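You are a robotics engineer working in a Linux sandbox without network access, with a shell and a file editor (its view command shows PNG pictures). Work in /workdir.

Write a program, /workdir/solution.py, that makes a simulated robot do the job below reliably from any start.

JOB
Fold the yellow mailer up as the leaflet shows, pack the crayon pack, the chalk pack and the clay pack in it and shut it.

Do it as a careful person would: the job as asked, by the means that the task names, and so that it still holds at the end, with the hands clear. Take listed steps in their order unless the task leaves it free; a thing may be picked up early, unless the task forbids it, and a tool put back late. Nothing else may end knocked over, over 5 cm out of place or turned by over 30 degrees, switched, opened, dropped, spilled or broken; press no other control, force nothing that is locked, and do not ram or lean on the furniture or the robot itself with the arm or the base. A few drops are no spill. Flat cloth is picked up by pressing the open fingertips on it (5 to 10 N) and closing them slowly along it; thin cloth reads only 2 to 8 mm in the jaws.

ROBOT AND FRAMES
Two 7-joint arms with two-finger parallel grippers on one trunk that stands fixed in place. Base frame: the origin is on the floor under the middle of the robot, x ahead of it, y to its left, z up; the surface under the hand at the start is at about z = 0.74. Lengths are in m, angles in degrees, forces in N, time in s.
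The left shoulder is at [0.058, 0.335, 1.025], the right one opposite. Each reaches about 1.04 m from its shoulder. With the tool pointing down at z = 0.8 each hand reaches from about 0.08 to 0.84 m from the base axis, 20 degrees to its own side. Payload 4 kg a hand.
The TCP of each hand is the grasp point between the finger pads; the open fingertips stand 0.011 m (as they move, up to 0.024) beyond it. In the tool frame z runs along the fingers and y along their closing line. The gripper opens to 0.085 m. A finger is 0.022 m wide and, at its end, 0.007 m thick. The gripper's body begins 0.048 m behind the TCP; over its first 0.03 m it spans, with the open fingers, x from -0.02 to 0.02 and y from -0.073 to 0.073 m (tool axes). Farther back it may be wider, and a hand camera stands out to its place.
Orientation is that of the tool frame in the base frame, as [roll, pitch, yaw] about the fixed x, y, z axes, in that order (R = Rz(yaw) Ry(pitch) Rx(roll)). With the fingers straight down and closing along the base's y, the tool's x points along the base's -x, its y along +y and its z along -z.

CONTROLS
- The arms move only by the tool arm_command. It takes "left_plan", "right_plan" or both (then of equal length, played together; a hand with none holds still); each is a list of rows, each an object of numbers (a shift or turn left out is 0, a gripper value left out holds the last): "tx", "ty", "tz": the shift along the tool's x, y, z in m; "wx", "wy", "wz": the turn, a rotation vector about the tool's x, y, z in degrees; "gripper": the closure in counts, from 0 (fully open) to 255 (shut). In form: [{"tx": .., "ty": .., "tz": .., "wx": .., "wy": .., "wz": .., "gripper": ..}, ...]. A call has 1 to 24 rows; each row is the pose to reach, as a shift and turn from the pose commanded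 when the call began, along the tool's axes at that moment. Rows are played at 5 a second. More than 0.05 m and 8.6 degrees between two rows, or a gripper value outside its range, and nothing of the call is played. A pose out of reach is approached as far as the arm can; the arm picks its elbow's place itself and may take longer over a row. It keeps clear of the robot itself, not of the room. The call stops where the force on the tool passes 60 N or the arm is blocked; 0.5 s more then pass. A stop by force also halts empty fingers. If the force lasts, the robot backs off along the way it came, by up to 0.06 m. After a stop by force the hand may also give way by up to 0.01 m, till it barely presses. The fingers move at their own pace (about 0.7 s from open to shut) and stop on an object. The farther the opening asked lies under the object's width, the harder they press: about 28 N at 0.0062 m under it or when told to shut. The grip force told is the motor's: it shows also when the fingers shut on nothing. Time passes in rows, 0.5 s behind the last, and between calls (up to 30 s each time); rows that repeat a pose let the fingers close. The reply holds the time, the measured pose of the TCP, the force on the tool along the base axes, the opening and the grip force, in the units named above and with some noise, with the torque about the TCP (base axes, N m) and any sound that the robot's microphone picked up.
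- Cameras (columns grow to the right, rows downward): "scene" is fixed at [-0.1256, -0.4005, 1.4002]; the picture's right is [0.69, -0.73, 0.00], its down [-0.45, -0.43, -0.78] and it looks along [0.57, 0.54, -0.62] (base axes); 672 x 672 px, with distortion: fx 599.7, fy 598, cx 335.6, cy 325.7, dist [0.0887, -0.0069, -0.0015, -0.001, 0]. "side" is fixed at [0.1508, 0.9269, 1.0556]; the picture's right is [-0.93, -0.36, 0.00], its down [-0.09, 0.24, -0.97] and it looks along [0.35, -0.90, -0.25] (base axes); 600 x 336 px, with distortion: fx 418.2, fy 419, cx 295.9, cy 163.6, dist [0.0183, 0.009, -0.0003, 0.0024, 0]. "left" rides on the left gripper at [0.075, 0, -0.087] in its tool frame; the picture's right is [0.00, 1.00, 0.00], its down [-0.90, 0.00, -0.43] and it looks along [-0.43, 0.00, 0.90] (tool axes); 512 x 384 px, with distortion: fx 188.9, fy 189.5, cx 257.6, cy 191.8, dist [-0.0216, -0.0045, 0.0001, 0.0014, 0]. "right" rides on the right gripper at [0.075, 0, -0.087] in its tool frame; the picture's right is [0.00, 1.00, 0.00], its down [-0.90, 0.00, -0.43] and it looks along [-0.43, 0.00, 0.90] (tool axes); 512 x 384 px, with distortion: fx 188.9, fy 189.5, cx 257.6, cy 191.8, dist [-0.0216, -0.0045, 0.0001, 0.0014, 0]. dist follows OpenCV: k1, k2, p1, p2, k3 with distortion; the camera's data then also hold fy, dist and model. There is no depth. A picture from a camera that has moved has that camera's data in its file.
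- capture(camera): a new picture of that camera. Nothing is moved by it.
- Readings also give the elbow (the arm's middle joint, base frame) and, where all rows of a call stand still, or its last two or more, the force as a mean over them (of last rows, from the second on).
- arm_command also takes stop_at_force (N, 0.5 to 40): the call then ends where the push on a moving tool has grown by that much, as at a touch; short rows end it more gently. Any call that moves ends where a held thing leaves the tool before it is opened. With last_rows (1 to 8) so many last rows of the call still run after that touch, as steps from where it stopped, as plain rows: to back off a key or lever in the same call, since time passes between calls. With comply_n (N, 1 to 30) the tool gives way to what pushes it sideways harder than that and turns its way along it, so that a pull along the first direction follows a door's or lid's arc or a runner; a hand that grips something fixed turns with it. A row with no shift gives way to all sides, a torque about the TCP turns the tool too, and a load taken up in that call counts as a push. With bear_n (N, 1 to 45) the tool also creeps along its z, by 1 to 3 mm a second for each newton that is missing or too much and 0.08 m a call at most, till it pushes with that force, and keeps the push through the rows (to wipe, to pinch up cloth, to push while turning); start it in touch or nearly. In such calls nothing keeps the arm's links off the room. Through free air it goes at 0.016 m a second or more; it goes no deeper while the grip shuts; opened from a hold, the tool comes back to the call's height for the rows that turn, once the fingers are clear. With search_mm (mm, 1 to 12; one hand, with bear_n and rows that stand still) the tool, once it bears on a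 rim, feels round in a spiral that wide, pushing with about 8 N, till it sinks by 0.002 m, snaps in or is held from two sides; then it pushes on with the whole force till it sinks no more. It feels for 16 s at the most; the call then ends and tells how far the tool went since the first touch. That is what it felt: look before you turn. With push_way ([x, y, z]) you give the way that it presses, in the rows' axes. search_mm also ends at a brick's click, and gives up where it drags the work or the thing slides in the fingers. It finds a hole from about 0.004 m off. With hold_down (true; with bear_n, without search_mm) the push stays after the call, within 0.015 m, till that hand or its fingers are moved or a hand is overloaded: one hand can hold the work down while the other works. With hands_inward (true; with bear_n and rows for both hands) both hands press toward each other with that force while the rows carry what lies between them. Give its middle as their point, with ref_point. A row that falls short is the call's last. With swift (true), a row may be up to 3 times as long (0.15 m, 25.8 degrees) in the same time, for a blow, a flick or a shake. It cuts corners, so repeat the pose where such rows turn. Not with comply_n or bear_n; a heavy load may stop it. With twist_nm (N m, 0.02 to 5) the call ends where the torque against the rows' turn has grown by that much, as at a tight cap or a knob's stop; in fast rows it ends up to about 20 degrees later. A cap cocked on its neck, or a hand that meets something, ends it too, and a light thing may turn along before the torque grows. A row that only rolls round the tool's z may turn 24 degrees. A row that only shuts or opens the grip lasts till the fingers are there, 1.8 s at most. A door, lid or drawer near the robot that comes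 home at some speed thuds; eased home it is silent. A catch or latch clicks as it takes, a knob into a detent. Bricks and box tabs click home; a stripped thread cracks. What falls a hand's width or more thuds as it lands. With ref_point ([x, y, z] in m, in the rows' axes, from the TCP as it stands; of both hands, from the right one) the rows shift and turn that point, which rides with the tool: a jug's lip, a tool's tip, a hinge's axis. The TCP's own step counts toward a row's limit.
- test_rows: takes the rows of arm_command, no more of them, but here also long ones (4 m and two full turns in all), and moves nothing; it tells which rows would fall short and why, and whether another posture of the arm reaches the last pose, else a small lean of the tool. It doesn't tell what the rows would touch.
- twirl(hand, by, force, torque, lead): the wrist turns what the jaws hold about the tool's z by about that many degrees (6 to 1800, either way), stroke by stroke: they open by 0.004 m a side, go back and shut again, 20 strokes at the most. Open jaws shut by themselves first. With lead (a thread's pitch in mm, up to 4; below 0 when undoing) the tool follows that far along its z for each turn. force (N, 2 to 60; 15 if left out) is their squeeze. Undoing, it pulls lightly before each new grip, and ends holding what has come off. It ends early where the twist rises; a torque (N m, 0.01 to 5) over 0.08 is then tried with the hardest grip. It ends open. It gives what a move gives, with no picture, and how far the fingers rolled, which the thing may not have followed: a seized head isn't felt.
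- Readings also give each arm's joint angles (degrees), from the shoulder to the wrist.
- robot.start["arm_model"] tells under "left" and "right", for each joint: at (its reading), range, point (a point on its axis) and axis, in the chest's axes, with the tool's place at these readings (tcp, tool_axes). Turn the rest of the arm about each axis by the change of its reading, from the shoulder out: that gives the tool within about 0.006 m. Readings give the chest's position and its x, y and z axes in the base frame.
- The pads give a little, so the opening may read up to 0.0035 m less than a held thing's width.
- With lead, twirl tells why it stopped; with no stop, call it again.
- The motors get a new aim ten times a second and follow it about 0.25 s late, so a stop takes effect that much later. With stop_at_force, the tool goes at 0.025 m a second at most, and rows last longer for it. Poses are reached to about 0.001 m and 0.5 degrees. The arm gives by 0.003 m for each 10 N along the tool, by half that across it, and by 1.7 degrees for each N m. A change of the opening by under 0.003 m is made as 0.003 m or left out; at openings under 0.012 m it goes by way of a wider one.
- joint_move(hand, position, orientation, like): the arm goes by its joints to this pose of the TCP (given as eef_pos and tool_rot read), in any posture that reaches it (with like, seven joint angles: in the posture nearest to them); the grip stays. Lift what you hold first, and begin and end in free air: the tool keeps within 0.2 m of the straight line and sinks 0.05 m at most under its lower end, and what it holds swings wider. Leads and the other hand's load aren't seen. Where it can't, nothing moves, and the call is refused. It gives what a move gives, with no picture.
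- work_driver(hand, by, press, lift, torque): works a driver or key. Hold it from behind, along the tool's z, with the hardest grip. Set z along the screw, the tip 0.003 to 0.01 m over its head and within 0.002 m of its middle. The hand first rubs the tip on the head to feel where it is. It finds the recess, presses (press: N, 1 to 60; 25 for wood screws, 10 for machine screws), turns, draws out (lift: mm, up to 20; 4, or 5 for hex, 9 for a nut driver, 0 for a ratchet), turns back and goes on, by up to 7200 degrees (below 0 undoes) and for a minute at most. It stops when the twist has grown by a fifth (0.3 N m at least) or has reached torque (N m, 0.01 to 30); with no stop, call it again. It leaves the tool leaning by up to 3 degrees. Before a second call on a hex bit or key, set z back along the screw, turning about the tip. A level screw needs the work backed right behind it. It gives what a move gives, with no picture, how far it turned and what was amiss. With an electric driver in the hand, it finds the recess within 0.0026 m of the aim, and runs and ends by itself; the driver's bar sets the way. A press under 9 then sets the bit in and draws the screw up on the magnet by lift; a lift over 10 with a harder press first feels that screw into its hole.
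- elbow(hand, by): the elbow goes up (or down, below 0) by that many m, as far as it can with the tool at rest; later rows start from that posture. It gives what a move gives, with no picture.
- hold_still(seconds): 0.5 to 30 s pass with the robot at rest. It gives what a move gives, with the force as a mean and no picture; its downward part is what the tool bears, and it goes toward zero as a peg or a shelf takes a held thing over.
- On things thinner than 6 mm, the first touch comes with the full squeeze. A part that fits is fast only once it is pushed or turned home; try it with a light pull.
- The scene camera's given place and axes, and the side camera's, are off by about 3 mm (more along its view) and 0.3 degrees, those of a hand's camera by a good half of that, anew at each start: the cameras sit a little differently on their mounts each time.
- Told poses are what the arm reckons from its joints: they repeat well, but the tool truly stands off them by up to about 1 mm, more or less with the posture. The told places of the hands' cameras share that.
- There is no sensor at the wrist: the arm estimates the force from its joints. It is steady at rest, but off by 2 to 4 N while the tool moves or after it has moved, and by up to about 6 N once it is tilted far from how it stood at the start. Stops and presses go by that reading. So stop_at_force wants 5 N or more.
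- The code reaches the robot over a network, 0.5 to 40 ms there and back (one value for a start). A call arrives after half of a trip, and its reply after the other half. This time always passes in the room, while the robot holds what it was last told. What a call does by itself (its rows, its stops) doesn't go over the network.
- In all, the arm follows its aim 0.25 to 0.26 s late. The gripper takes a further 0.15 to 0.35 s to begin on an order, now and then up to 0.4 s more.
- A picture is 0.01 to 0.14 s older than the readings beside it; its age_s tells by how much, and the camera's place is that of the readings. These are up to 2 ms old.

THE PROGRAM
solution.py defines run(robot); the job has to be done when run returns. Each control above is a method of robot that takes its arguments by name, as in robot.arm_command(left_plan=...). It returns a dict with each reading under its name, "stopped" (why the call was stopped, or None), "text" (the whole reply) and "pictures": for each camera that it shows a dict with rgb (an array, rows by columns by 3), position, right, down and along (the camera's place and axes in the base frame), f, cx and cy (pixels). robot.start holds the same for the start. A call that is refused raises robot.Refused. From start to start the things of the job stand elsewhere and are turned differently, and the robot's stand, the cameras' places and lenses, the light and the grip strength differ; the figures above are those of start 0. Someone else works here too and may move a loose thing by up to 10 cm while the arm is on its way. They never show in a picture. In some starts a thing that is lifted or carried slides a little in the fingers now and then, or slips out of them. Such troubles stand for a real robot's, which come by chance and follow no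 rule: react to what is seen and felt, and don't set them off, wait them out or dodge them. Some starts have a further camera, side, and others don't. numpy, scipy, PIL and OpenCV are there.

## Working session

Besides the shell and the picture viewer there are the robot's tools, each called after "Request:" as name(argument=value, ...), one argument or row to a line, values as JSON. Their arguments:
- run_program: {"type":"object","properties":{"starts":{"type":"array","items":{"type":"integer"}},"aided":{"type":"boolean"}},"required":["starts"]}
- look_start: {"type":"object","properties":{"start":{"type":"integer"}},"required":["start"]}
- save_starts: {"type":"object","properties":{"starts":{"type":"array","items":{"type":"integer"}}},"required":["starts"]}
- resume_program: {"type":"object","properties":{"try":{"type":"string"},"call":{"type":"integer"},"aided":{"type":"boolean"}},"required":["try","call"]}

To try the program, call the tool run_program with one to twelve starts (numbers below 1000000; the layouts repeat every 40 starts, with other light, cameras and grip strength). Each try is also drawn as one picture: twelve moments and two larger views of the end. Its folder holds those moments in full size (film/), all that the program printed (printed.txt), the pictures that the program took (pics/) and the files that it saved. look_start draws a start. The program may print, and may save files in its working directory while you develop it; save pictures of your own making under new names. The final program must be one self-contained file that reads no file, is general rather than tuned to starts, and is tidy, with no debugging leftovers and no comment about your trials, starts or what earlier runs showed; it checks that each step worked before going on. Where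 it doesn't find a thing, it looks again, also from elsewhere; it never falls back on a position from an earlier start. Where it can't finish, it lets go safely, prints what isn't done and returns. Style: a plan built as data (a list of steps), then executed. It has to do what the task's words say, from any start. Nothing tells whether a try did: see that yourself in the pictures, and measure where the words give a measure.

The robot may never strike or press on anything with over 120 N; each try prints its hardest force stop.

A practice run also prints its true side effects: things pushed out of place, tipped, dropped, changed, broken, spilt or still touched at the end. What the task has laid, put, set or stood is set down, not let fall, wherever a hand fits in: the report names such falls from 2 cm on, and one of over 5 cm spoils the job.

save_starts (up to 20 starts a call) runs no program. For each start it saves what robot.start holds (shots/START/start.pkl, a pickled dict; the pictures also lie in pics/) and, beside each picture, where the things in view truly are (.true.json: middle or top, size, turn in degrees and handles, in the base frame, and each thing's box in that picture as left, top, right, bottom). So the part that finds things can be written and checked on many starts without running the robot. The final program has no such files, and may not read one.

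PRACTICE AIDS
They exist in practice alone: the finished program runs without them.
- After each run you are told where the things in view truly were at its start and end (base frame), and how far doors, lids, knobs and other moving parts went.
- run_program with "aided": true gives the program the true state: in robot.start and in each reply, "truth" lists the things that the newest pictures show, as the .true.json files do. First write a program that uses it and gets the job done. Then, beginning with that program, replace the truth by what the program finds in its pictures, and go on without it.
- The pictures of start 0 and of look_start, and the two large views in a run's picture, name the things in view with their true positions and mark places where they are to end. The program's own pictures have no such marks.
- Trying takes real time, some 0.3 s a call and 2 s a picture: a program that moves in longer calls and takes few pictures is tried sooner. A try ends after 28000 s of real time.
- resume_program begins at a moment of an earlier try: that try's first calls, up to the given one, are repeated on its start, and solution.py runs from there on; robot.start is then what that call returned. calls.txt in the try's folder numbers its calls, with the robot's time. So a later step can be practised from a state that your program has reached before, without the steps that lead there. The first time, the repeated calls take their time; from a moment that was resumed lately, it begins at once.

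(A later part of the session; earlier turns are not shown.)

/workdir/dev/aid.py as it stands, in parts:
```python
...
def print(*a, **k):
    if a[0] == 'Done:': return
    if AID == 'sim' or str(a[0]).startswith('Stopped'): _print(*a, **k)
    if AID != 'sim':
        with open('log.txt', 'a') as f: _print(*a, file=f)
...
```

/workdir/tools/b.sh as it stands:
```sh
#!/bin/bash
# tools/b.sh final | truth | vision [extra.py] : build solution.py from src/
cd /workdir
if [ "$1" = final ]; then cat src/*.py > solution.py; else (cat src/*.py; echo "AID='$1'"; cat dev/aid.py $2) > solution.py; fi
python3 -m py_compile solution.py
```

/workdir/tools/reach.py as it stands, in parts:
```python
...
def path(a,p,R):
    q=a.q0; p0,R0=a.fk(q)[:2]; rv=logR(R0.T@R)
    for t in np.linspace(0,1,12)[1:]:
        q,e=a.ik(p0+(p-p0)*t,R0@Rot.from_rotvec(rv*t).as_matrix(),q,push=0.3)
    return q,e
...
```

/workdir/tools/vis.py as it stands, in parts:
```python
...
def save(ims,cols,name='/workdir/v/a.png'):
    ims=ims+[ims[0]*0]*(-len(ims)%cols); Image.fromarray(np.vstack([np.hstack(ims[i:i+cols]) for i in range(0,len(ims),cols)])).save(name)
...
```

```bash
cd /workdir && cat src/70_sides.py && cat src/90_plan.py
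```

```text
# ---------------------------------------------------------------- the side walls

def side_hold(cell, s):
    return cell.hold_floor(s, cell.box.low([s * 190, -50, 150], lean(s * 20)))


def raise_walls(cell):
    """Folding the ears has drawn the front and back walls outward; push both up again."""
    box, axes = cell.box, lean(20)

    def lead_finger(*points, step=40):
        cell.move("right", *[box.tip(point, axes) for point in points], step=step)

    release = side_hold(cell, 1)
    lead_finger((100, -120, 110), (68, -115, 38))
    lead_finger((68, -57, 38), step=15)
    lead_finger((68, -78, 38), step=4)
    lead_finger((68, -90, 100), (190, -50, 170), (215, 60, 170), (205, 160, 130), (122, 160, 98))
    lead_finger((122, 100, 98), (122, 55, 108), step=20)
    lead_finger((122, 100, 104), step=8)
    lead_finger((215, 100, 140), (215, 0, 150))
    cell.move("left", *release)


def roll_side(cell, s):
    """Raise a side and roll its inner wall over the ears; on the way back, crease its narrow top."""
    box, hand, out = cell.box, SIDE[s], s * U
    hinge = vec(s * 93.4, -12, HALF_CARD)

    def at(u, z, tilt=32):
        return box.tip([s * u, -12, z], lean(s * tilt, -6))

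    def behind_flap(outer, flap, radius, tilt=32):
        axes, push = lean(s * tilt, -6), raised(out, flap + 90)
        point = hinge + 66 * raised(out, outer) + radius * raised(out, flap)
        return box.tip(point - push * (thickness(axes, push) + HALF_CARD), axes)

    def on_top(outer, top, inner, tilt, deeper=3):
        flap = outer + top + inner
        point = hinge + 59.1 * raised(out, outer) + 6.7 * raised(out, outer + top) + 8 * raised(out, flap)
        point += (HALF_CARD - deeper) * raised(out, flap - 90) + 7 * raised(out, 180 - tilt)
        return box.tip(point, lean(s * tilt, -6))

    release = side_hold(cell, s)
    cell.move(hand, at(230, 60), at(229, 30))
    cell.move_freely(hand, at(228, 6), at(219, 6), at(216, 9), at(213, 14), at(209, 19), at(200, 21), at(185, 22),
                     behind_flap(2, 81, 17), step=12, most=20)
    cell.move(hand, *[behind_flap(*stage) for stage in ((10, 90, 16), (20, 100, 16), (32, 112, 15), (45, 125, 15),
                                                        (60, 140, 16), (75, 155, 17), (86, 166, 18, 26))], step=12)
    cell.move(hand, at(77, 68, 20), at(75, 62, 18), at(74, 56, 18), step=4)
    cell.move(hand, on_top(88, 80, 34, 20), on_top(75, 88, 24, 24), on_top(60, 100, 12, 28, 4),
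              on_top(48, 112, 2, 32, 6), *[on_top(38, 124, -8, 35, 8)] * 3, step=5)
    cell.move(hand, on_top(42, 80, 10, 35, 0), on_top(42, 60, 20, 35, -8), at(170, 110, 35), step=8)
    cell.move(SIDE[-s], *release)


def pinch_ears(cell, s):
    """Take both ears of a side by their tips and draw them down, which stands the front and back walls
    upright. It takes the lightest grip that holds, for the ears have to slide in it, and keeps its hold."""
    box, hand = cell.box, SIDE[s]

    def at(z, opening):
        return box.tip([s * 90, 0.5, z], lean(0, -10), opening)

    def height():
        return cell.fingertips(hand)[2] - TABLE

    cell.move(hand, at(130, 22), at(65, 22))
    cell.move(hand, at(21, 22), step=20)
    for grip in (2.8, 2.1, 0):
        cell.move(hand, *[at(21, grip)] * 7)
        if cell.squeeze(hand) > 7.5:
            break
    walls = (cell.fold["front wall"] + cell.fold["back wall"]) / 2
    goal, z = height() - (86 - walls) / 1.15, 17
    for _ in range(8):
        if height() - goal < 0.8 or cell.felt(hand)[2] > 48:
            break
        z -= np.clip(height() - goal, 1.5, 5)
        cell.move(hand, at(z, grip), step=2)
    if abs(s * box.to_local(cell.fingertips(hand))[0] - 90) > 4.5:
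        raise Trouble("the ears have buckled sideways")
    return [at(height() - 1, grip), *[at(height() - 1, 20)] * 5, at(70, 20), at(130, 20)]


def over_top(box, s, z):
    return box.tip([s * 89.5, -12, z], lean(0, -6))


def lock_side(cell, s):
    """Close the rolled side over the ears between the jaws, slide its tab into the floor's slot and
    press its top flat. The first side needs the walls held upright from the other."""
    box, hand, out = cell.box, SIDE[s], s * U

    def astride(outer, radius, tilt, width, opening=None, back=0):
        axes = lean(s * tilt, -6)
        point = vec(s * 93.4, -12, HALF_CARD) + radius * raised(out, outer) + HALF_CARD * raised(out, outer - 90)
        point += width / 2 * raised(out, 180 - tilt) - back * axes[:, 2]
        return box.tip(point, axes, width if opening is None else opening, width)

    def on_wall(z, opening):
        return astride(90, z, 0, 9.5, opening)

    if cell.fold[f"{SIDE[-s]} outer wall"] < 80:
        release = pinch_ears(cell, -s)
    else:
        release = side_hold(cell, s)
    clicks = cell.clicks
    cell.move(hand, astride(30, 58, 55, 52, back=60))
    cell.move(hand, astride(30, 56, 55, 52), step=12)
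    cell.move(hand, astride(50, 52, 48, 50), astride(70, 48, 40, 46), astride(88, 42, 30, 40), step=12)
    cell.move_freely(hand, astride(90, 34, 20, 38), astride(90, 24, 10, 36), astride(90, 13, 2, 35), step=8, most=25)
    for width in (26, 20, 15, 11):
        cell.move(hand, *[astride(90, 13, 0, width)] * 3)
    cell.move(hand, *[on_wall(13, 6)] * 4)
    cell.move(hand, on_wall(1, 6), step=3)
    if cell.clicks == clicks:
        cell.move(hand, *[on_wall(1, 3)] * 3, on_wall(-11, 3), step=3)
    cell.move(hand, on_wall(11, 6), *[on_wall(11, 20)] * 4, step=5)
    cell.move(hand, on_wall(80, 20), *[on_wall(76, 0)] * 4, step=20)
    for z in (49, 46):
        cell.move(hand, over_top(box, s, 64), *[over_top(box, s, z)] * 2, step=5)
        cell.move(hand, over_top(box, s, 70), step=6)
        if cell.clicks > clicks:
            break
    cell.move(hand, over_top(box, s, 130))
    cell.move(SIDE[-s], *release, step=20)


def press_tops(cell):
    """Press both locked sides' tops at once, and feel that they bear the fingers."""
    def lead_hands(*heights, step=40):
        cell.move_both({hand: [over_top(cell.box, s, z) for z in heights] for s, hand in SIDE.items()}, step)
        return np.array([cell.felt(hand)[2] for hand in HANDS])

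    unloaded = lead_hands(130, 72)
    cell.tops_pressed = min(lead_hands(64, 48, 48, step=5) - unloaded) > 10
    lead_hands(70, step=6)
    lead_hands(130)


# ---------------------------------------------------------------- the plan

Step = namedtuple("Step", "name act arguments likely check")
# act(cell, *arguments) does the step; likely holds the angles at which creases should then rest;
# check(cell) tells from the newest look whether the step is done.


def placing(name, berth):
    return Step(name, drag, (berth,), {}, lambda cell: lies_in(cell, berth))


def folding(name, act, arguments, goals, also=None):
    """goals gives each crease its least, likely and greatest angle; also, other creases that move.
    Pictures tell an angle to some degrees only, so each attempt made lowers the least by one."""
    def check(cell):
        return all(low - cell.attempts <= cell.fold[crease] <= high for crease, (low, _, high) in goals.items())

    return Step(name, act, arguments, {**(also or {}), **{crease: goal[1] for crease, goal in goals.items()}}, check)


def packing(name):
    return Step(f"pack the {name}", put_pack, (name,), {}, lambda cell: name in contents(cell))


def pushing(name):
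    return Step(f"push the {name} aside", push_aside, (name,), {}, lambda cell: lies_aside(cell, name))


UNFLIPPING = Step("turn the wrists back", Cell.unflip_wrists, (), {},
                  lambda cell: not any(map(cell.wrist_flipped, HANDS)))
PLAN = [
    placing("lay the blank straight", FOR_CREASING),
    *[folding(f"crease the {side} inner wall", lift_side, (s,), {f"{side} inner wall": (13, 20, 60)})
      for s, side in SIDE.items()],
    folding("crease the tuck flap", lift_tuck, (), {"tuck flap": (13, 19, 60)}),
    placing("bring the front wall onto the table", FOR_FRONT),
    folding("crease the front wall", lift_front, (), {"front wall": (11, 17, 60)}),
    folding("fold the front wall up", fold_front, (), {"front wall": (68, 78, 100)}),
    placing("bring the tuck flap within reach", FOR_BACK),
    folding("fold the back wall up", fold_back, (), {"back wall": (68, 78, 100)}, {"lid": 0, "tuck flap": 22}),
    placing("bring the sides within reach", FOR_SIDES),
    *[folding(f"fold the {side} {wall} ear in", fold_ear, (s, wall), {f"{side} {wall} ear": (78, 90, 110)},
              {f"{wall} wall": 68}) for s, side in SIDE.items() for wall in ("front", "back")],
    folding("push the walls upright", raise_walls, (), {"front wall": (72, 76, 92), "back wall": (72, 76, 92)}),
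    *[step for s, side in SIDE.items() for step in (
        folding(f"roll the {side} side over", roll_side, (s,), {f"{side} outer wall": (24, 36, 96)},
                {f"{side} wall top": 56, f"{side} inner wall": 25}),
        folding(f"lock the {side} side", lock_side, (s,), {f"{side} outer wall": (84, 90, 96)},
                {f"{side} wall top": 93, f"{side} inner wall": 86, "front wall": 88, "back wall": 88}))],
    Step("press the sides' tops flat", press_tops, (), {}, lambda cell: cell.tops_pressed),
    UNFLIPPING,
    placing("bring the box near the packs", FOR_PACKING),
    *[folding(f"fold the {side} wing in", fold_wing, (s,), {f"{side} lid wing": (80, 90, 110)}, {"lid": 0})
      for s, side in SIDE.items()],
    packing("crayon pack"),
    pushing("crayon pack"),
    packing("chalk pack"),
    pushing("chalk pack"),
    packing("clay pack"),
    UNFLIPPING,
    folding("fold the tuck flap", fold_tuck, (), {"tuck flap": (48, 58, 90)}, {"lid": 0}),
    Step("shut the lid", shut_lid, (), {"lid": 91, "tuck flap": 88}, lambda cell: lid_angle(cell) > 86),
]
MOST_ATTEMPTS = 5


def carry_out(cell, step):
    """Do a step and look whether it worked; try again where it didn't."""
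    if step.act is drag:
        cell.berth, = step.arguments
    for attempts in count():
        cell.attempts = attempts
        if step.check(cell):
            return
        if attempts == MOST_ATTEMPTS:
            raise Trouble(f"'{step.name}' didn't work in {attempts} attempts")
        if step.act is not drag and not lies_in(cell, cell.berth, leeway=4 if attempts < 2 else 1):
            carry_out(cell, placing("bring the mailer back", cell.berth))
            cell.attempts = attempts
        try:
            step.act(cell, *step.arguments)
        except Trouble as trouble:
            print(f"Trouble with '{step.name}': {trouble}")
            cell.let_go()
        cell.look(step.likely)


def run(robot):
    """Work through the plan. Whatever ends it early, the hands let go."""
    cell, steps = Cell(robot), list(PLAN)
    try:
        survey(cell)
        cell.look({})
        while steps:
            carry_out(cell, steps[0])
            print("Done:", steps.pop(0).name)
    except Exception as trouble:
        cell.let_go()
        print(f"Stopped: {trouble}. Not done: {'; '.join(step.name for step in steps)}.")
```

View /workdir/runs/081_start222/film.png

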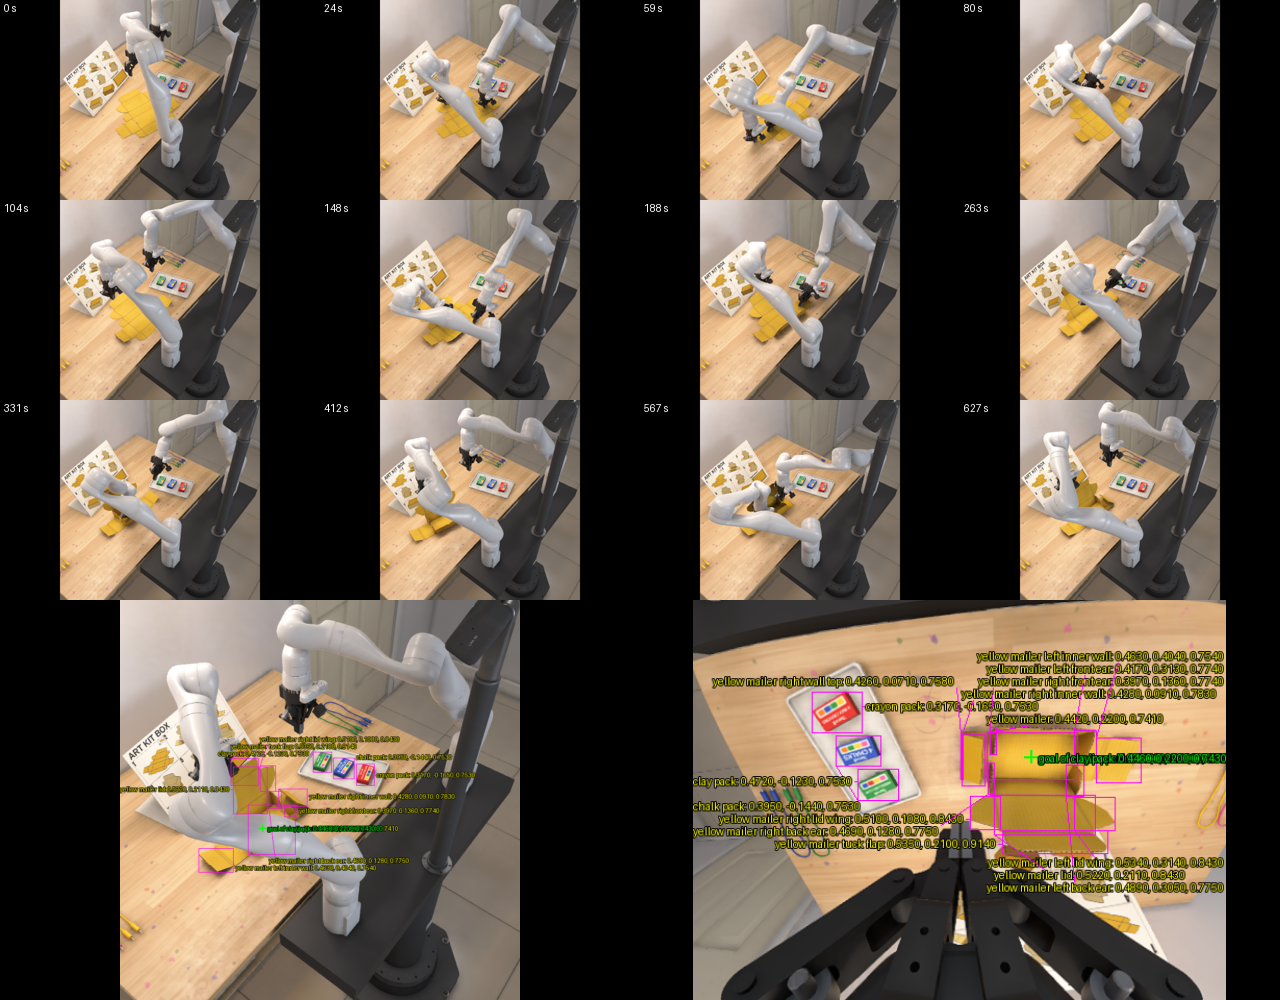

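```bash
cd /workdir && sed -n 205,404p runs/081_start222/calls.txt | cut -c1-150 | head -130; cat tools/r.py; cat v/x4.py
```

```text
205 287.5 s capture
206 289.4 s arm_command
207 290.8 s arm_command
208 292.1 s arm_command
209 293.2 s arm_command
210 294.3 s arm_command
211 296.5 s arm_command
212 301.0 s arm_command
213 301.9 s arm_command
214 305.4 s arm_command
215 307.3 s arm_command
216 309.0 s arm_command
217 309.1 s capture
218 309.1 s capture
219 312.0 s arm_command
220 313.4 s arm_command
221 314.7 s arm_command
222 315.6 s arm_command
223 317.3 s arm_command
224 318.6 s arm_command
225 320.4 s arm_command
226 323.9 s arm_command
227 326.4 s arm_command
228 328.8 s arm_command
229 330.7 s arm_command
230 332.6 s arm_command
231 334.3 s arm_command
232 334.3 s capture
233 334.4 s capture
234 336.4 s arm_command
235 338.5 s arm_command
236 339.8 s arm_command
237 340.7 s arm_command
238 343.4 s arm_command
239 347.4 s arm_command
240 350.6 s arm_command
241 352.5 s arm_command
242 356.2 s arm_command
243 359.3 s arm_command
244 361.1 s arm_command
245 363.5 s arm_command
246 363.6 s capture
247 363.6 s capture
248 366.0 s arm_command
249 367.1 s arm_command
250 370.3 s arm_command
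251 371.8 s arm_command
252 372.9 s arm_command
253 374.0 s arm_command
254 376.7 s arm_command
255 378.4 s arm_command
256 380.8 s arm_command
257 383.3 s arm_command
258 384.4 s arm_command
259 385.6 s arm_command
260 386.7 s arm_command
261 387.8 s arm_command
262 390.1 s arm_command
263 391.4 s arm_command
264 393.4 s arm_command
265 396.1 s arm_command
266 398.2 s arm_command
267 400.1 s arm_command
268 401.4 s arm_command
269 403.4 s arm_command
270 404.7 s arm_command
271 405.6 s arm_command
272 409.9 s arm_command
273 411.6 s arm_command
274 411.6 s capture
275 411.6 s capture
276 414.8 s arm_command
277 419.4 s arm_command
278 422.6 s arm_command
279 425.1 s arm_command
280 428.0 s arm_command
281 429.9 s arm_command
282 433.6 s arm_command
283 433.6 s capture
284 433.6 s capture
285 435.8 s arm_command
286 436.9 s arm_command
287 439.2 s arm_command
288 440.8 s arm_command
289 441.9 s arm_command
290 443.0 s arm_command
291 445.6 s arm_command
292 447.3 s arm_command
293 449.0 s arm_command
294 451.0 s arm_command
295 452.2 s arm_command
296 454.1 s arm_command
297 455.2 s arm_command
298 457.0 s arm_command
299 457.8 s arm_command
300 459.6 s arm_command
301 460.9 s arm_command
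302 462.8 s arm_command
303 465.5 s arm_command
304 467.6 s arm_command
305 469.6 s arm_command
306 470.9 s arm_command
307 472.8 s arm_command
308 474.1 s arm_command
309 475.1 s arm_command
310 478.6 s arm_command
311 480.1 s arm_command
312 480.1 s capture
313 480.2 s capture
314 482.8 s arm_command
315 483.9 s arm_command
316 486.6 s arm_command
317 488.1 s arm_command
318 489.2 s arm_command
319 490.2 s arm_command
320 492.8 s arm_command
321 494.5 s arm_command
322 496.2 s arm_command
323 498.2 s arm_command
324 499.4 s arm_command
325 500.5 s arm_command
326 501.6 s arm_command
327 503.3 s arm_command
328 504.8 s arm_command
329 507.2 s arm_command
330 508.1 s arm_command
331 510.2 s arm_command
332 512.9 s arm_command
333 515.1 s arm_command
334 517.0 s arm_command
"""tools/r.py RUN CALL MODE 'first' ['last'] [extra.py] : build a solution.py that resumes after the look that ended at CALL"""
import sys,os,zlib,base64
exec(open('/workdir/tools/vis.py').read())
L,t=loadlog(sys.argv[1]); n=int(sys.argv[2]); e=next(e for e in L if e['calls']==n)
s=np.where(np.isfinite(e['true']),e['true'],e['seen']) if e['true'] is not None else e['seen']
m={p['hand']:list(map(float,p['mount'])) for p in e['pics']}
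blob=base64.b64encode(zlib.compress(pickle.dumps((list(map(float,s)),m,float(t['edge']),np.clip(t['distance'],-120,120).astype(int).tolist())),9)).decode()
a=sys.argv[4:]; extra=open(a.pop()).read() if a[-1].endswith('.py') else ''
open('/workdir/v/resume.py','w').write(f"FIRST_CALL={n}\nSAVED='{blob}'\ndef run(robot): resume(robot,{','.join(map(repr,a))})\n"+extra)
os.system(f'/workdir/tools/b.sh {sys.argv[3]} v/resume.py')
def run(robot):
    cell = Cell(robot); cell.call('capture', camera='scene'); cell.call('capture', camera='side'); cell.call('capture', camera='left')
    t = true_state(cell, 0); t = np.nan_to_num(t); t[:2] += DV * Frame(*t[:3]).axes[:2, 1]; cell.mailer = Mailer(t).changed({'tuck flap': TUCK})
    out = []
    def state():
        t0 = CLOCK[0]; [cell.call('capture', camera=c) for c in ('scene', 'side', 'left')]; t = true_state(cell, t0); return '/'.join(f"{t[2 + NAMES.index(n)]:.0f}" for n in ('back wall', 'lid', 'tuck flap'))
    mv = cell.move
    def move(hand, *way, **k):
        mv(hand, *way, **k)
        if hand == 'left' and len(out) < 8: out.append(state())
    out.append(state()); cell.move = move
    TEST(cell); _print(DV, ' '.join(out), 'end', state())
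```

```bash
cd /workdir && python3 - <<'E'
from PIL import Image, ImageDraw
import glob,os
d='runs/081_start222/pics/'
ns=[(225,226),(239,240),(253,254),(270,271),(285,286),(316,317),(326,327),(356,357)]
fs=sorted(glob.glob(d+'*.png')); print([os.path.basename(f) for f in fs][-24:])
W=Image.new('RGB',(4*400,4*300))
for i,(a,b) in enumerate(ns):
    for j,(n,h) in enumerate(((a,'left'),(b,'right'))):
        im=Image.open(f'{d}{n:03d}_{h}.png').crop((96,20,416,260)).resize((400,300),Image.LANCZOS)
        ImageDraw.Draw(im).text((4,4),f'{n} {h}',fill=(255,0,0))
        W.paste(im,((i%4)*400,((i//4)*2+j)*300))
W.save('v/m222.png')
E
grep -n capture runs/081_start222/calls.txt | awk '{print $1,$2}' | tr '\n' ' '
```

```text
['211_left.png', '212_right.png', '225_left.png', '226_right.png', '239_left.png', '240_right.png', '253_left.png', '254_right.png', '270_left.png', '271_right.png', '285_left.png', '286_right.png', '316_left.png', '317_right.png', '326_left.png', '327_right.png', '356_left.png', '357_right.png', '387_left.png', '388_right.png', '417_left.png', '418_right.png', '446_left.png', '447_right.png']
4:4 5.5 5:5 5.6 7:7 8.0 8:8 8.1 11:11 13.8 12:12 13.8 16:16 20.7 17:17 20.7 24:24 29.8 25:25 29.9 44:44 52.5 45:45 52.5 66:66 78.0 67:67 78.1 88:88 104.2 89:89 104.3 96:96 115.0 97:97 115.1 119:119 143.2 120:120 143.2 132:132 164.0 133:133 164.0 140:140 175.3 141:141 175.4 159:159 212.3 160:160 212.4 167:167 222.6 168:168 222.7 179:179 243.3 180:180 243.4 191:191 265.8 192:192 265.9 204:204 287.4 205:205 287.5 217:217 309.1 218:218 309.1 232:232 334.3 233:233 334.4 246:246 363.6 247:247 363.6 274:274 411.6 275:275 411.6 283:283 433.6 284:284 433.6 312:312 480.1 313:313 480.2 341:341 527.7 342:342 527.8 369:369 573.0 370:370 573.0 397:397 619.9 398:398 619.9 
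```

View /workdir/v/m222.png

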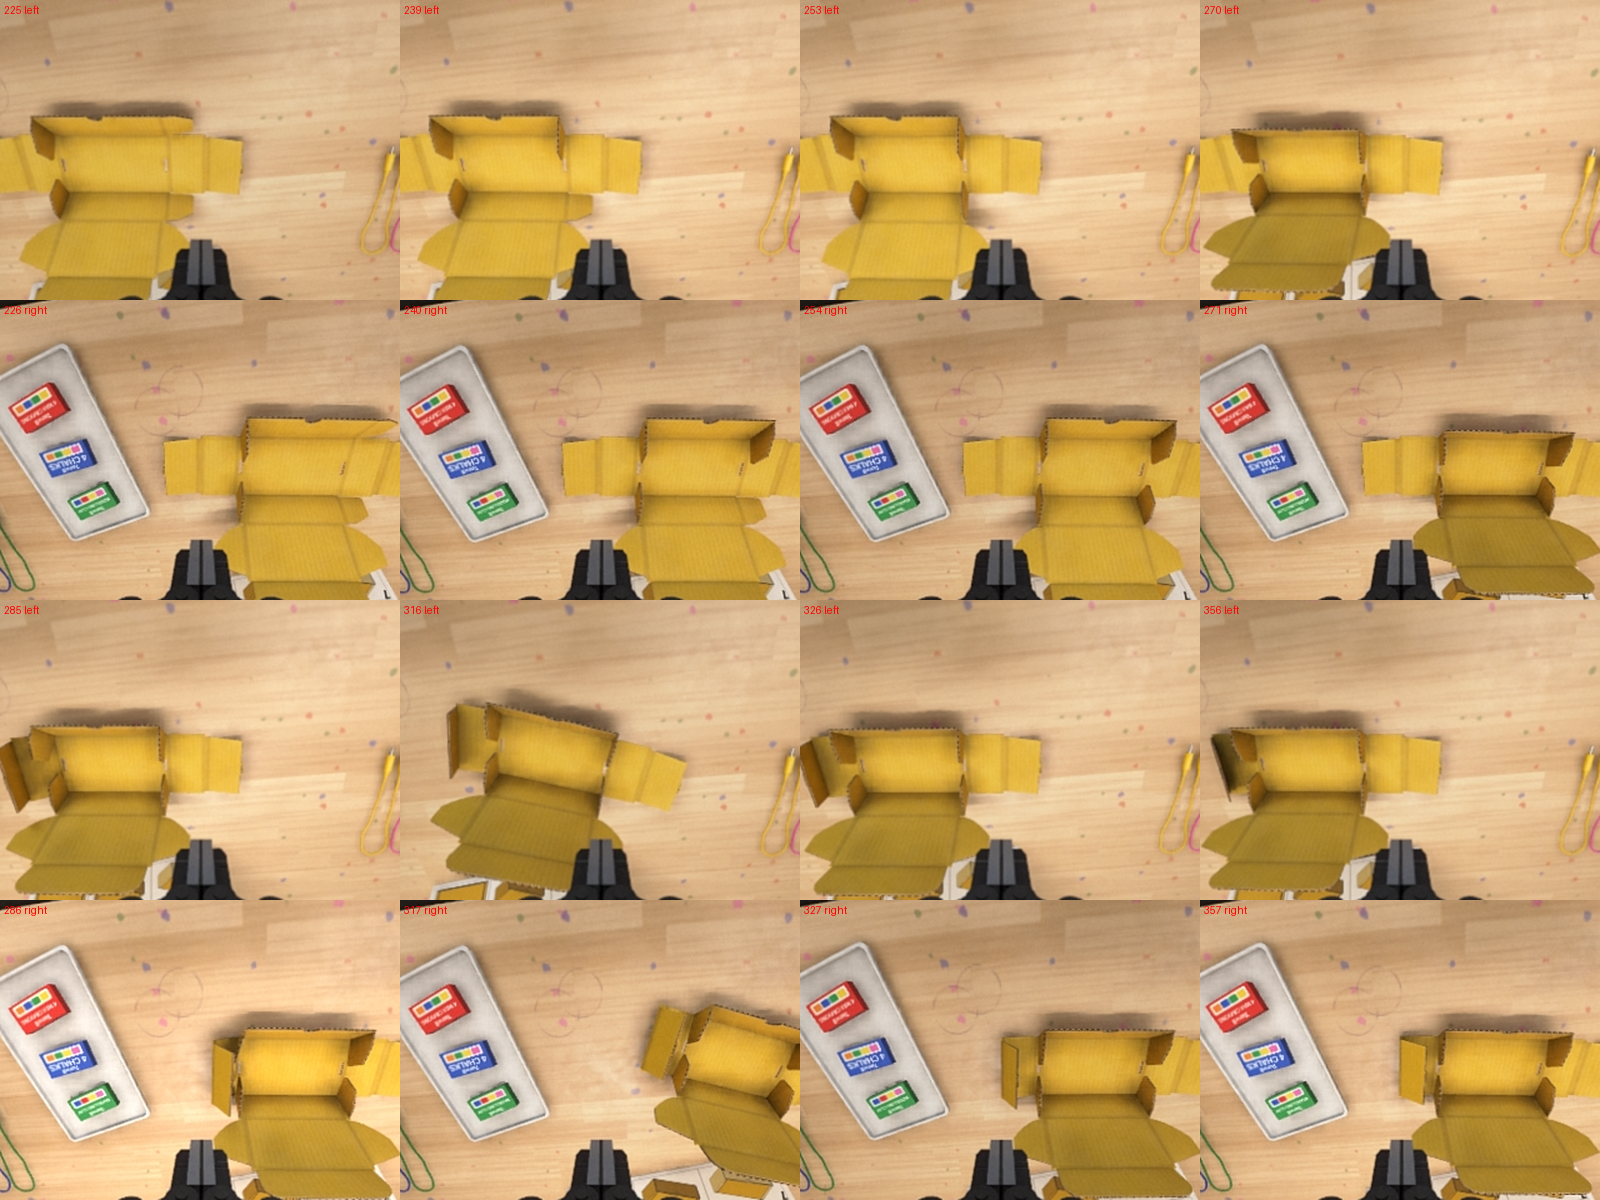

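```bash
cd /workdir && cat src/50_cell.py && cat src/20_model.py | head -150; cat tools/b.sh; ls src v/*.py | head -60
```

```text
# ---------------------------------------------------------------- the work place

UPRIGHT = lean()
WORK_YAW = -95.0
MOST_LAG = 30.0  # an arm that stays much farther behind its aim counts as blocked


def within_reach(s, pose):
    """The pose, drawn toward the shoulder on side s if the wrist would stand too far from it."""
    wrist = pose.place - 312 * pose.axes[:, 2] - (58, -s * 335, 1025)
    excess = np.hypot(*wrist[:2]) - np.sqrt(715 ** 2 - wrist[2] ** 2)
    return pose._replace(place=pose.place - max(excess, 0) * unit(wrist * (1, 1, 0)))


class Cell(Arms):
    """The robot, with what it knows of the table and the mailer."""

    def __init__(self, robot):
        super().__init__(robot)
        self.mounts = {hand: np.zeros(6) for hand in HANDS}
        self.mailer = self.table = self.berth = self.contents = None
        self.pictures, self.attempts, self.tops_pressed = [], 0, False

    @property
    def box(self):
        return self.mailer.frame

    @property
    def fold(self):
        return self.mailer.fold

    def felt(self, hand):
        """The force on a hand, along the mailer's axes."""
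        return self.force(hand) @ self.box.axes

    def capture(self, hand):
        return Picture(hand, self.call("capture", camera=hand)["pictures"][hand], self.mounts[hand])

    def hover(self, frame, v, z, spin=0):
        """Both hands side by side over a frame, above all that can stand there."""
        self.move_both({hand: [within_reach(s, frame.tip([s * 150, v, z], lean(spin=-s * spin)))]
                        for s, hand in SIDE.items()})

    def park(self, shift=0):
        flat = self.fold["back wall"] < 45
        self.hover(Frame(self.box.x, self.box.y, WORK_YAW), (70 if flat else -25) + shift, 260 if flat else 290)
        if any(np.linalg.norm(self.measured(hand).place - self.aim[hand].place) > 3 for hand in HANDS):
            self.adopt_poses()

    def unflip_wrists(self):
        """A wrist that has passed through its straight position may stay flipped over, which takes the elbow
        too near the trunk. It is turned back high above the table."""
        self.move_both({hand: [Pose(vec(*place, 1120), Frame(0, 0, -90).axes @ UPRIGHT, 0)]
                        for hand, (place, _) in POSTURES.items()})
        for hand in filter(self.wrist_flipped, HANDS):
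            self.take_posture(hand, 1120)

    def look(self, likely):
        """Measure the mailer anew; likely names the creases that may have changed, and their likely angles."""
        before, self.mailer, self.contents = self.mailer, self.mailer.changed(likely), None
        for shift in (0, -60, 40):
            self.park(shift)
            self.pictures = [self.capture(hand) for hand in HANDS]
            mailer, quality = track(before, self.pictures, likely)
            if quality > 0.55:
                self.mailer = mailer
                return
        raise Trouble("the mailer can't be made out")

    def inside(self, point):
        u, v, _ = self.box.to_local(point)
        return abs(u) < 86 and abs(v) < 48

    def base_at(self, point):
        """How far over the table a pack lies at a point: in the mailer, on the tray or on the table itself."""
        return 2 * HALF_CARD if self.inside(point) else 5.0 if self.table.gap(point[None])[0] < 0 else 0.0

    def find(self, name, pictures):
        return find_packs(name, pictures, self.base_at)

    def hold(self, hand, spot, axes, force, above, brace=0 * Z):
        """Press the card on the table with shut fingertips. Returns the way back up."""
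        box, push, point = self.box, brace - force * Z, vec(*spot, 3.5)
        self.move(hand, box.low([*spot, above], axes), box.low(point + 4 * Z, axes))
        unloaded, deeper = self.felt(hand), give(axes, push)
        self.move(hand, box.low(point, axes), *[box.low(point + deeper, axes)] * 2, step=8)
        for _ in range(3):
            exerted = unloaded - self.felt(hand)
            if np.linalg.norm(push - exerted) < 5 or exerted[2] > -4:
                break
            more = np.clip(push[2] / exerted[2], 0.7, min(1.8, MOST_LAG / np.linalg.norm(deeper)))
            deeper = more * deeper + give(axes, (push - more * exerted) * (1, 1, 0))
            self.move(hand, *[box.low(point + deeper, axes)] * 2, step=8)
        if self.felt(hand)[2] - unloaded[2] < force / 2 or self.fingertips(hand)[2] > TABLE + 14:
            raise Trouble(f"the {hand} hand doesn't hold the card down")
        return [box.low(point, axes), box.low(point + 8 * Z, axes)]

    def hold_floor(self, s, worker, v=-8, tilt=11):
        """The hand on side s goes to the pose worker while the other holds the mailer's floor down.
        Returns the holder's way out."""
        box, axes = self.box, lean(-6 * s, -tilt)
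        above = box.low([-28 * s, v - 24, 130], axes)
        self.move_both({SIDE[-s]: [above], SIDE[s]: [worker]})
        return self.hold(SIDE[-s], (-28 * s, v), axes, 36, 60) + [above]

    def let_go(self):
        """Take the hands out of the work one by one, whatever they were doing; the one that holds it goes last."""
        for hand in sorted(HANDS, key=lambda hand: hand != self.last_moved):
            here = self.measured(hand)
            loose = here._replace(opening=min(here.opening + 10, FULL_OPENING) * (here.opening > 1.5))
            back = loose._replace(place=here.place - 30 * here.axes[:, 2])
            high = back._replace(place=vec(*back.place[:2], max(back.place[2], TABLE + 250)))
            for way in ([loose] * 4, [back], [high]):
                try:
                    self.move(hand, *way, step=20)
                except Trouble as trouble:
                    print("While letting go:", trouble)
                    with suppress(Trouble):
                        self.call("elbow", hand=hand, by=0.15)


# ---------------------------------------------------------------- the mailer

HALF_CARD = 1.4
Panel = namedtuple("Panel", "parent hinge out outline")


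def cut_blank():
    """The panels of the flat blank, parents first. Each folds up about the line through hinge
    that runs across out."""
    def mirrored(half):
        return half + [(-u, v) for u, v in reversed(half)]

    panels = {
        "floor": Panel(None, (0, 0), (0, 1), mirrored([(93.4, -49), (93.4, 49)])),
        "front wall": Panel("floor", (0, -49), (0, -1), mirrored([(90, -49), (90, -107.5), (11, -107.5), (5, -99)])),
        "back wall": Panel("floor", (0, 49), (0, 1), mirrored([(90, 49), (90, 108)])),
        "lid": Panel("back wall", (0, 108), (0, 1), mirrored([(82, 108), (82, 202.5)])),
        "tuck flap": Panel("lid", (0, 202.5), (0, 1),
                           mirrored([(77.5, 202.5), (77.5, 236), (75, 246), (68, 253.5), (58, 256.5)]))}
    ear = [(90, 52), (131, 52), (135.5, 56), (135.5, 90), (110, 105.5), (90, 106)]
    wing = [(82, 111), (95, 114), (107, 122), (117, 132), (133, 151), (133, 179), (82, 197)]
    for s, side in SIDE.items():
        for name, parent, outline in (
                ("front ear", "front wall", [(u, -v) for u, v in ear]),
                ("back ear", "back wall", ear),
                ("lid wing", "lid", wing),
                ("outer wall", "floor", [(93.4, -50.5), (152.5, -50.5), (152.5, 50.5), (93.4, 50.5)]),
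                ("wall top", f"{side} outer wall", [(152.5, -46.5), (159.2, -46.5), (159.2, 46.5), (152.5, 46.5)]),
                ("inner wall", f"{side} wall top", [(159.2, -46.5), (216.7, -43.3), (216.7, 43.3), (159.2, 46.5)])):
            panels[f"{side} {name}"] = Panel(parent, (s * outline[0][0], 0), (s, 0), [(s * u, v) for u, v in outline])
    return panels


PANELS = cut_blank()
NAMES = list(PANELS)
CORNER = vec(-230, -120)


def draw_blank():
    """Which panel covers each square millimetre of the flat blank; -1 where there is none."""
    drawing = np.full((390, 460), -1, np.int32)
    for k, panel in enumerate(PANELS.values()):
        cv2.fillPoly(drawing, [np.round(panel.outline - CORNER).astype(np.int32)], k)
    return drawing


def sample_outlines(spacing=4.0):
    """Points along all panel outlines: panel number, place, outward direction, and whether the
    card is cut there rather than creased."""
    samples = []
    for k, panel in enumerate(PANELS.values()):
        outline = np.array(panel.outline, np.float32)
        sense = np.sign(cv2.contourArea(outline, True))
        for a, b in zip(outline, np.roll(outline, -1, axis=0)):
            out = sense * unit(vec(b[1] - a[1], a[0] - b[0]))
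            parts = int(np.linalg.norm(b - a) / spacing)
            for point in a + (b - a) * ((np.arange(parts) + 0.5) / max(parts, 1))[:, None]:
                u, v = np.round(point + 1.6 * out - CORNER).astype(int)
                beyond = DRAWING[v, u]
                creased = beyond >= 0 and (PANELS[NAMES[beyond]].parent == NAMES[k] or panel.parent == NAMES[beyond])
                samples.append((k, (*point, 0), (*out, 0), not creased))
    return [np.array(column) for column in zip(*samples)]


DRAWING = draw_blank()
EDGE_PANEL, EDGE_POINT, EDGE_OUT, EDGE_CUT = sample_outlines()


class Mailer:
    """A state of the mailer: x, y, yaw, then the angle of each panel's crease (0 is flat)."""

    def __init__(self, state):
        self.state = np.array(state, float)
        self.frame = Frame(*self.state[:3])
        self.fold = dict(zip(NAMES[1:], self.state[3:]))
        places = {"floor": (self.frame.axes, self.frame.to_base(HALF_CARD * Z))}
        for name, angle in self.fold.items():
            panel = PANELS[name]
            axes, origin = places[panel.parent]
            hinge, bend = vec(*panel.hinge, 0), turn((panel.out[1], -panel.out[0], 0), angle)
            places[name] = (axes @ bend, origin + axes @ (hinge - bend @ hinge))
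        self.axes, self.origins = (np.array(column) for column in zip(*places.values()))

    def changed(self, folds):
        return Mailer([*self.state[:3], *{**self.fold, **folds}.values()])

    def moved(self, x, y, yaw):
        return Mailer([x, y, yaw, *self.state[3:]])

    def carry(self, panel, directions):
        """Directions in the flat blank, as their panels now carry them in the base frame."""
        return np.einsum("...ij,...j->...i", self.axes[panel], directions)

    def place(self, panel, points):
        return self.origins[panel] + self.carry(panel, points)

    def outlines(self):
        return [self.place(k, np.pad(np.array(panel.outline, float), ((0, 0), (0, 1))))
                for k, panel in enumerate(PANELS.values())]

    def meets(self, eye, points):
        """For each panel and each line of sight, the share of the way from eye to the point at which
        the line meets that panel; infinite where it passes by."""
        start = np.einsum("kij,ki->kj", self.axes, eye - self.origins)[:, None]
        way = (points - eye) @ self.axes
        share = -start[..., 2] / np.where(np.abs(way[..., 2]) < 1e-6, 1e-6, way[..., 2])
        spot = np.clip(start[..., :2] + share[..., None] * way[..., :2] - CORNER + 0.5, 0, (459, 389)).astype(int)
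        inside = DRAWING[spot[..., 1], spot[..., 0]] == np.arange(len(NAMES))[:, None]
        return np.where(inside & (share > 0), share, np.inf)


#!/bin/bash
# tools/b.sh final | truth | vision [extra.py] : build solution.py from src/
cd /workdir
if [ "$1" = final ]; then cat src/*.py > solution.py; else (cat src/*.py; echo "AID='$1'"; cat dev/aid.py $2) > solution.py; fi
python3 -m py_compile solution.py
v/berths.py
v/fitk.py
v/k.py
v/m.py
v/m2.py
v/neg.py
v/offs.py
v/p.py
v/resume.py
v/s2.py
v/slid.py
v/t.py
v/t1.py
v/t2.py
v/t3.py
v/unflip.py
v/x.py
v/x1.py
v/x2.py
v/x3.py
v/x4.py
v/x5.py

src:
10_base.py
20_model.py
30_vision.py
32_track.py
34_table.py
36_packs.py
40_arms.py
50_cell.py
60_flat.py
70_sides.py
75_pack.py
80_lid.py
90_plan.py
```

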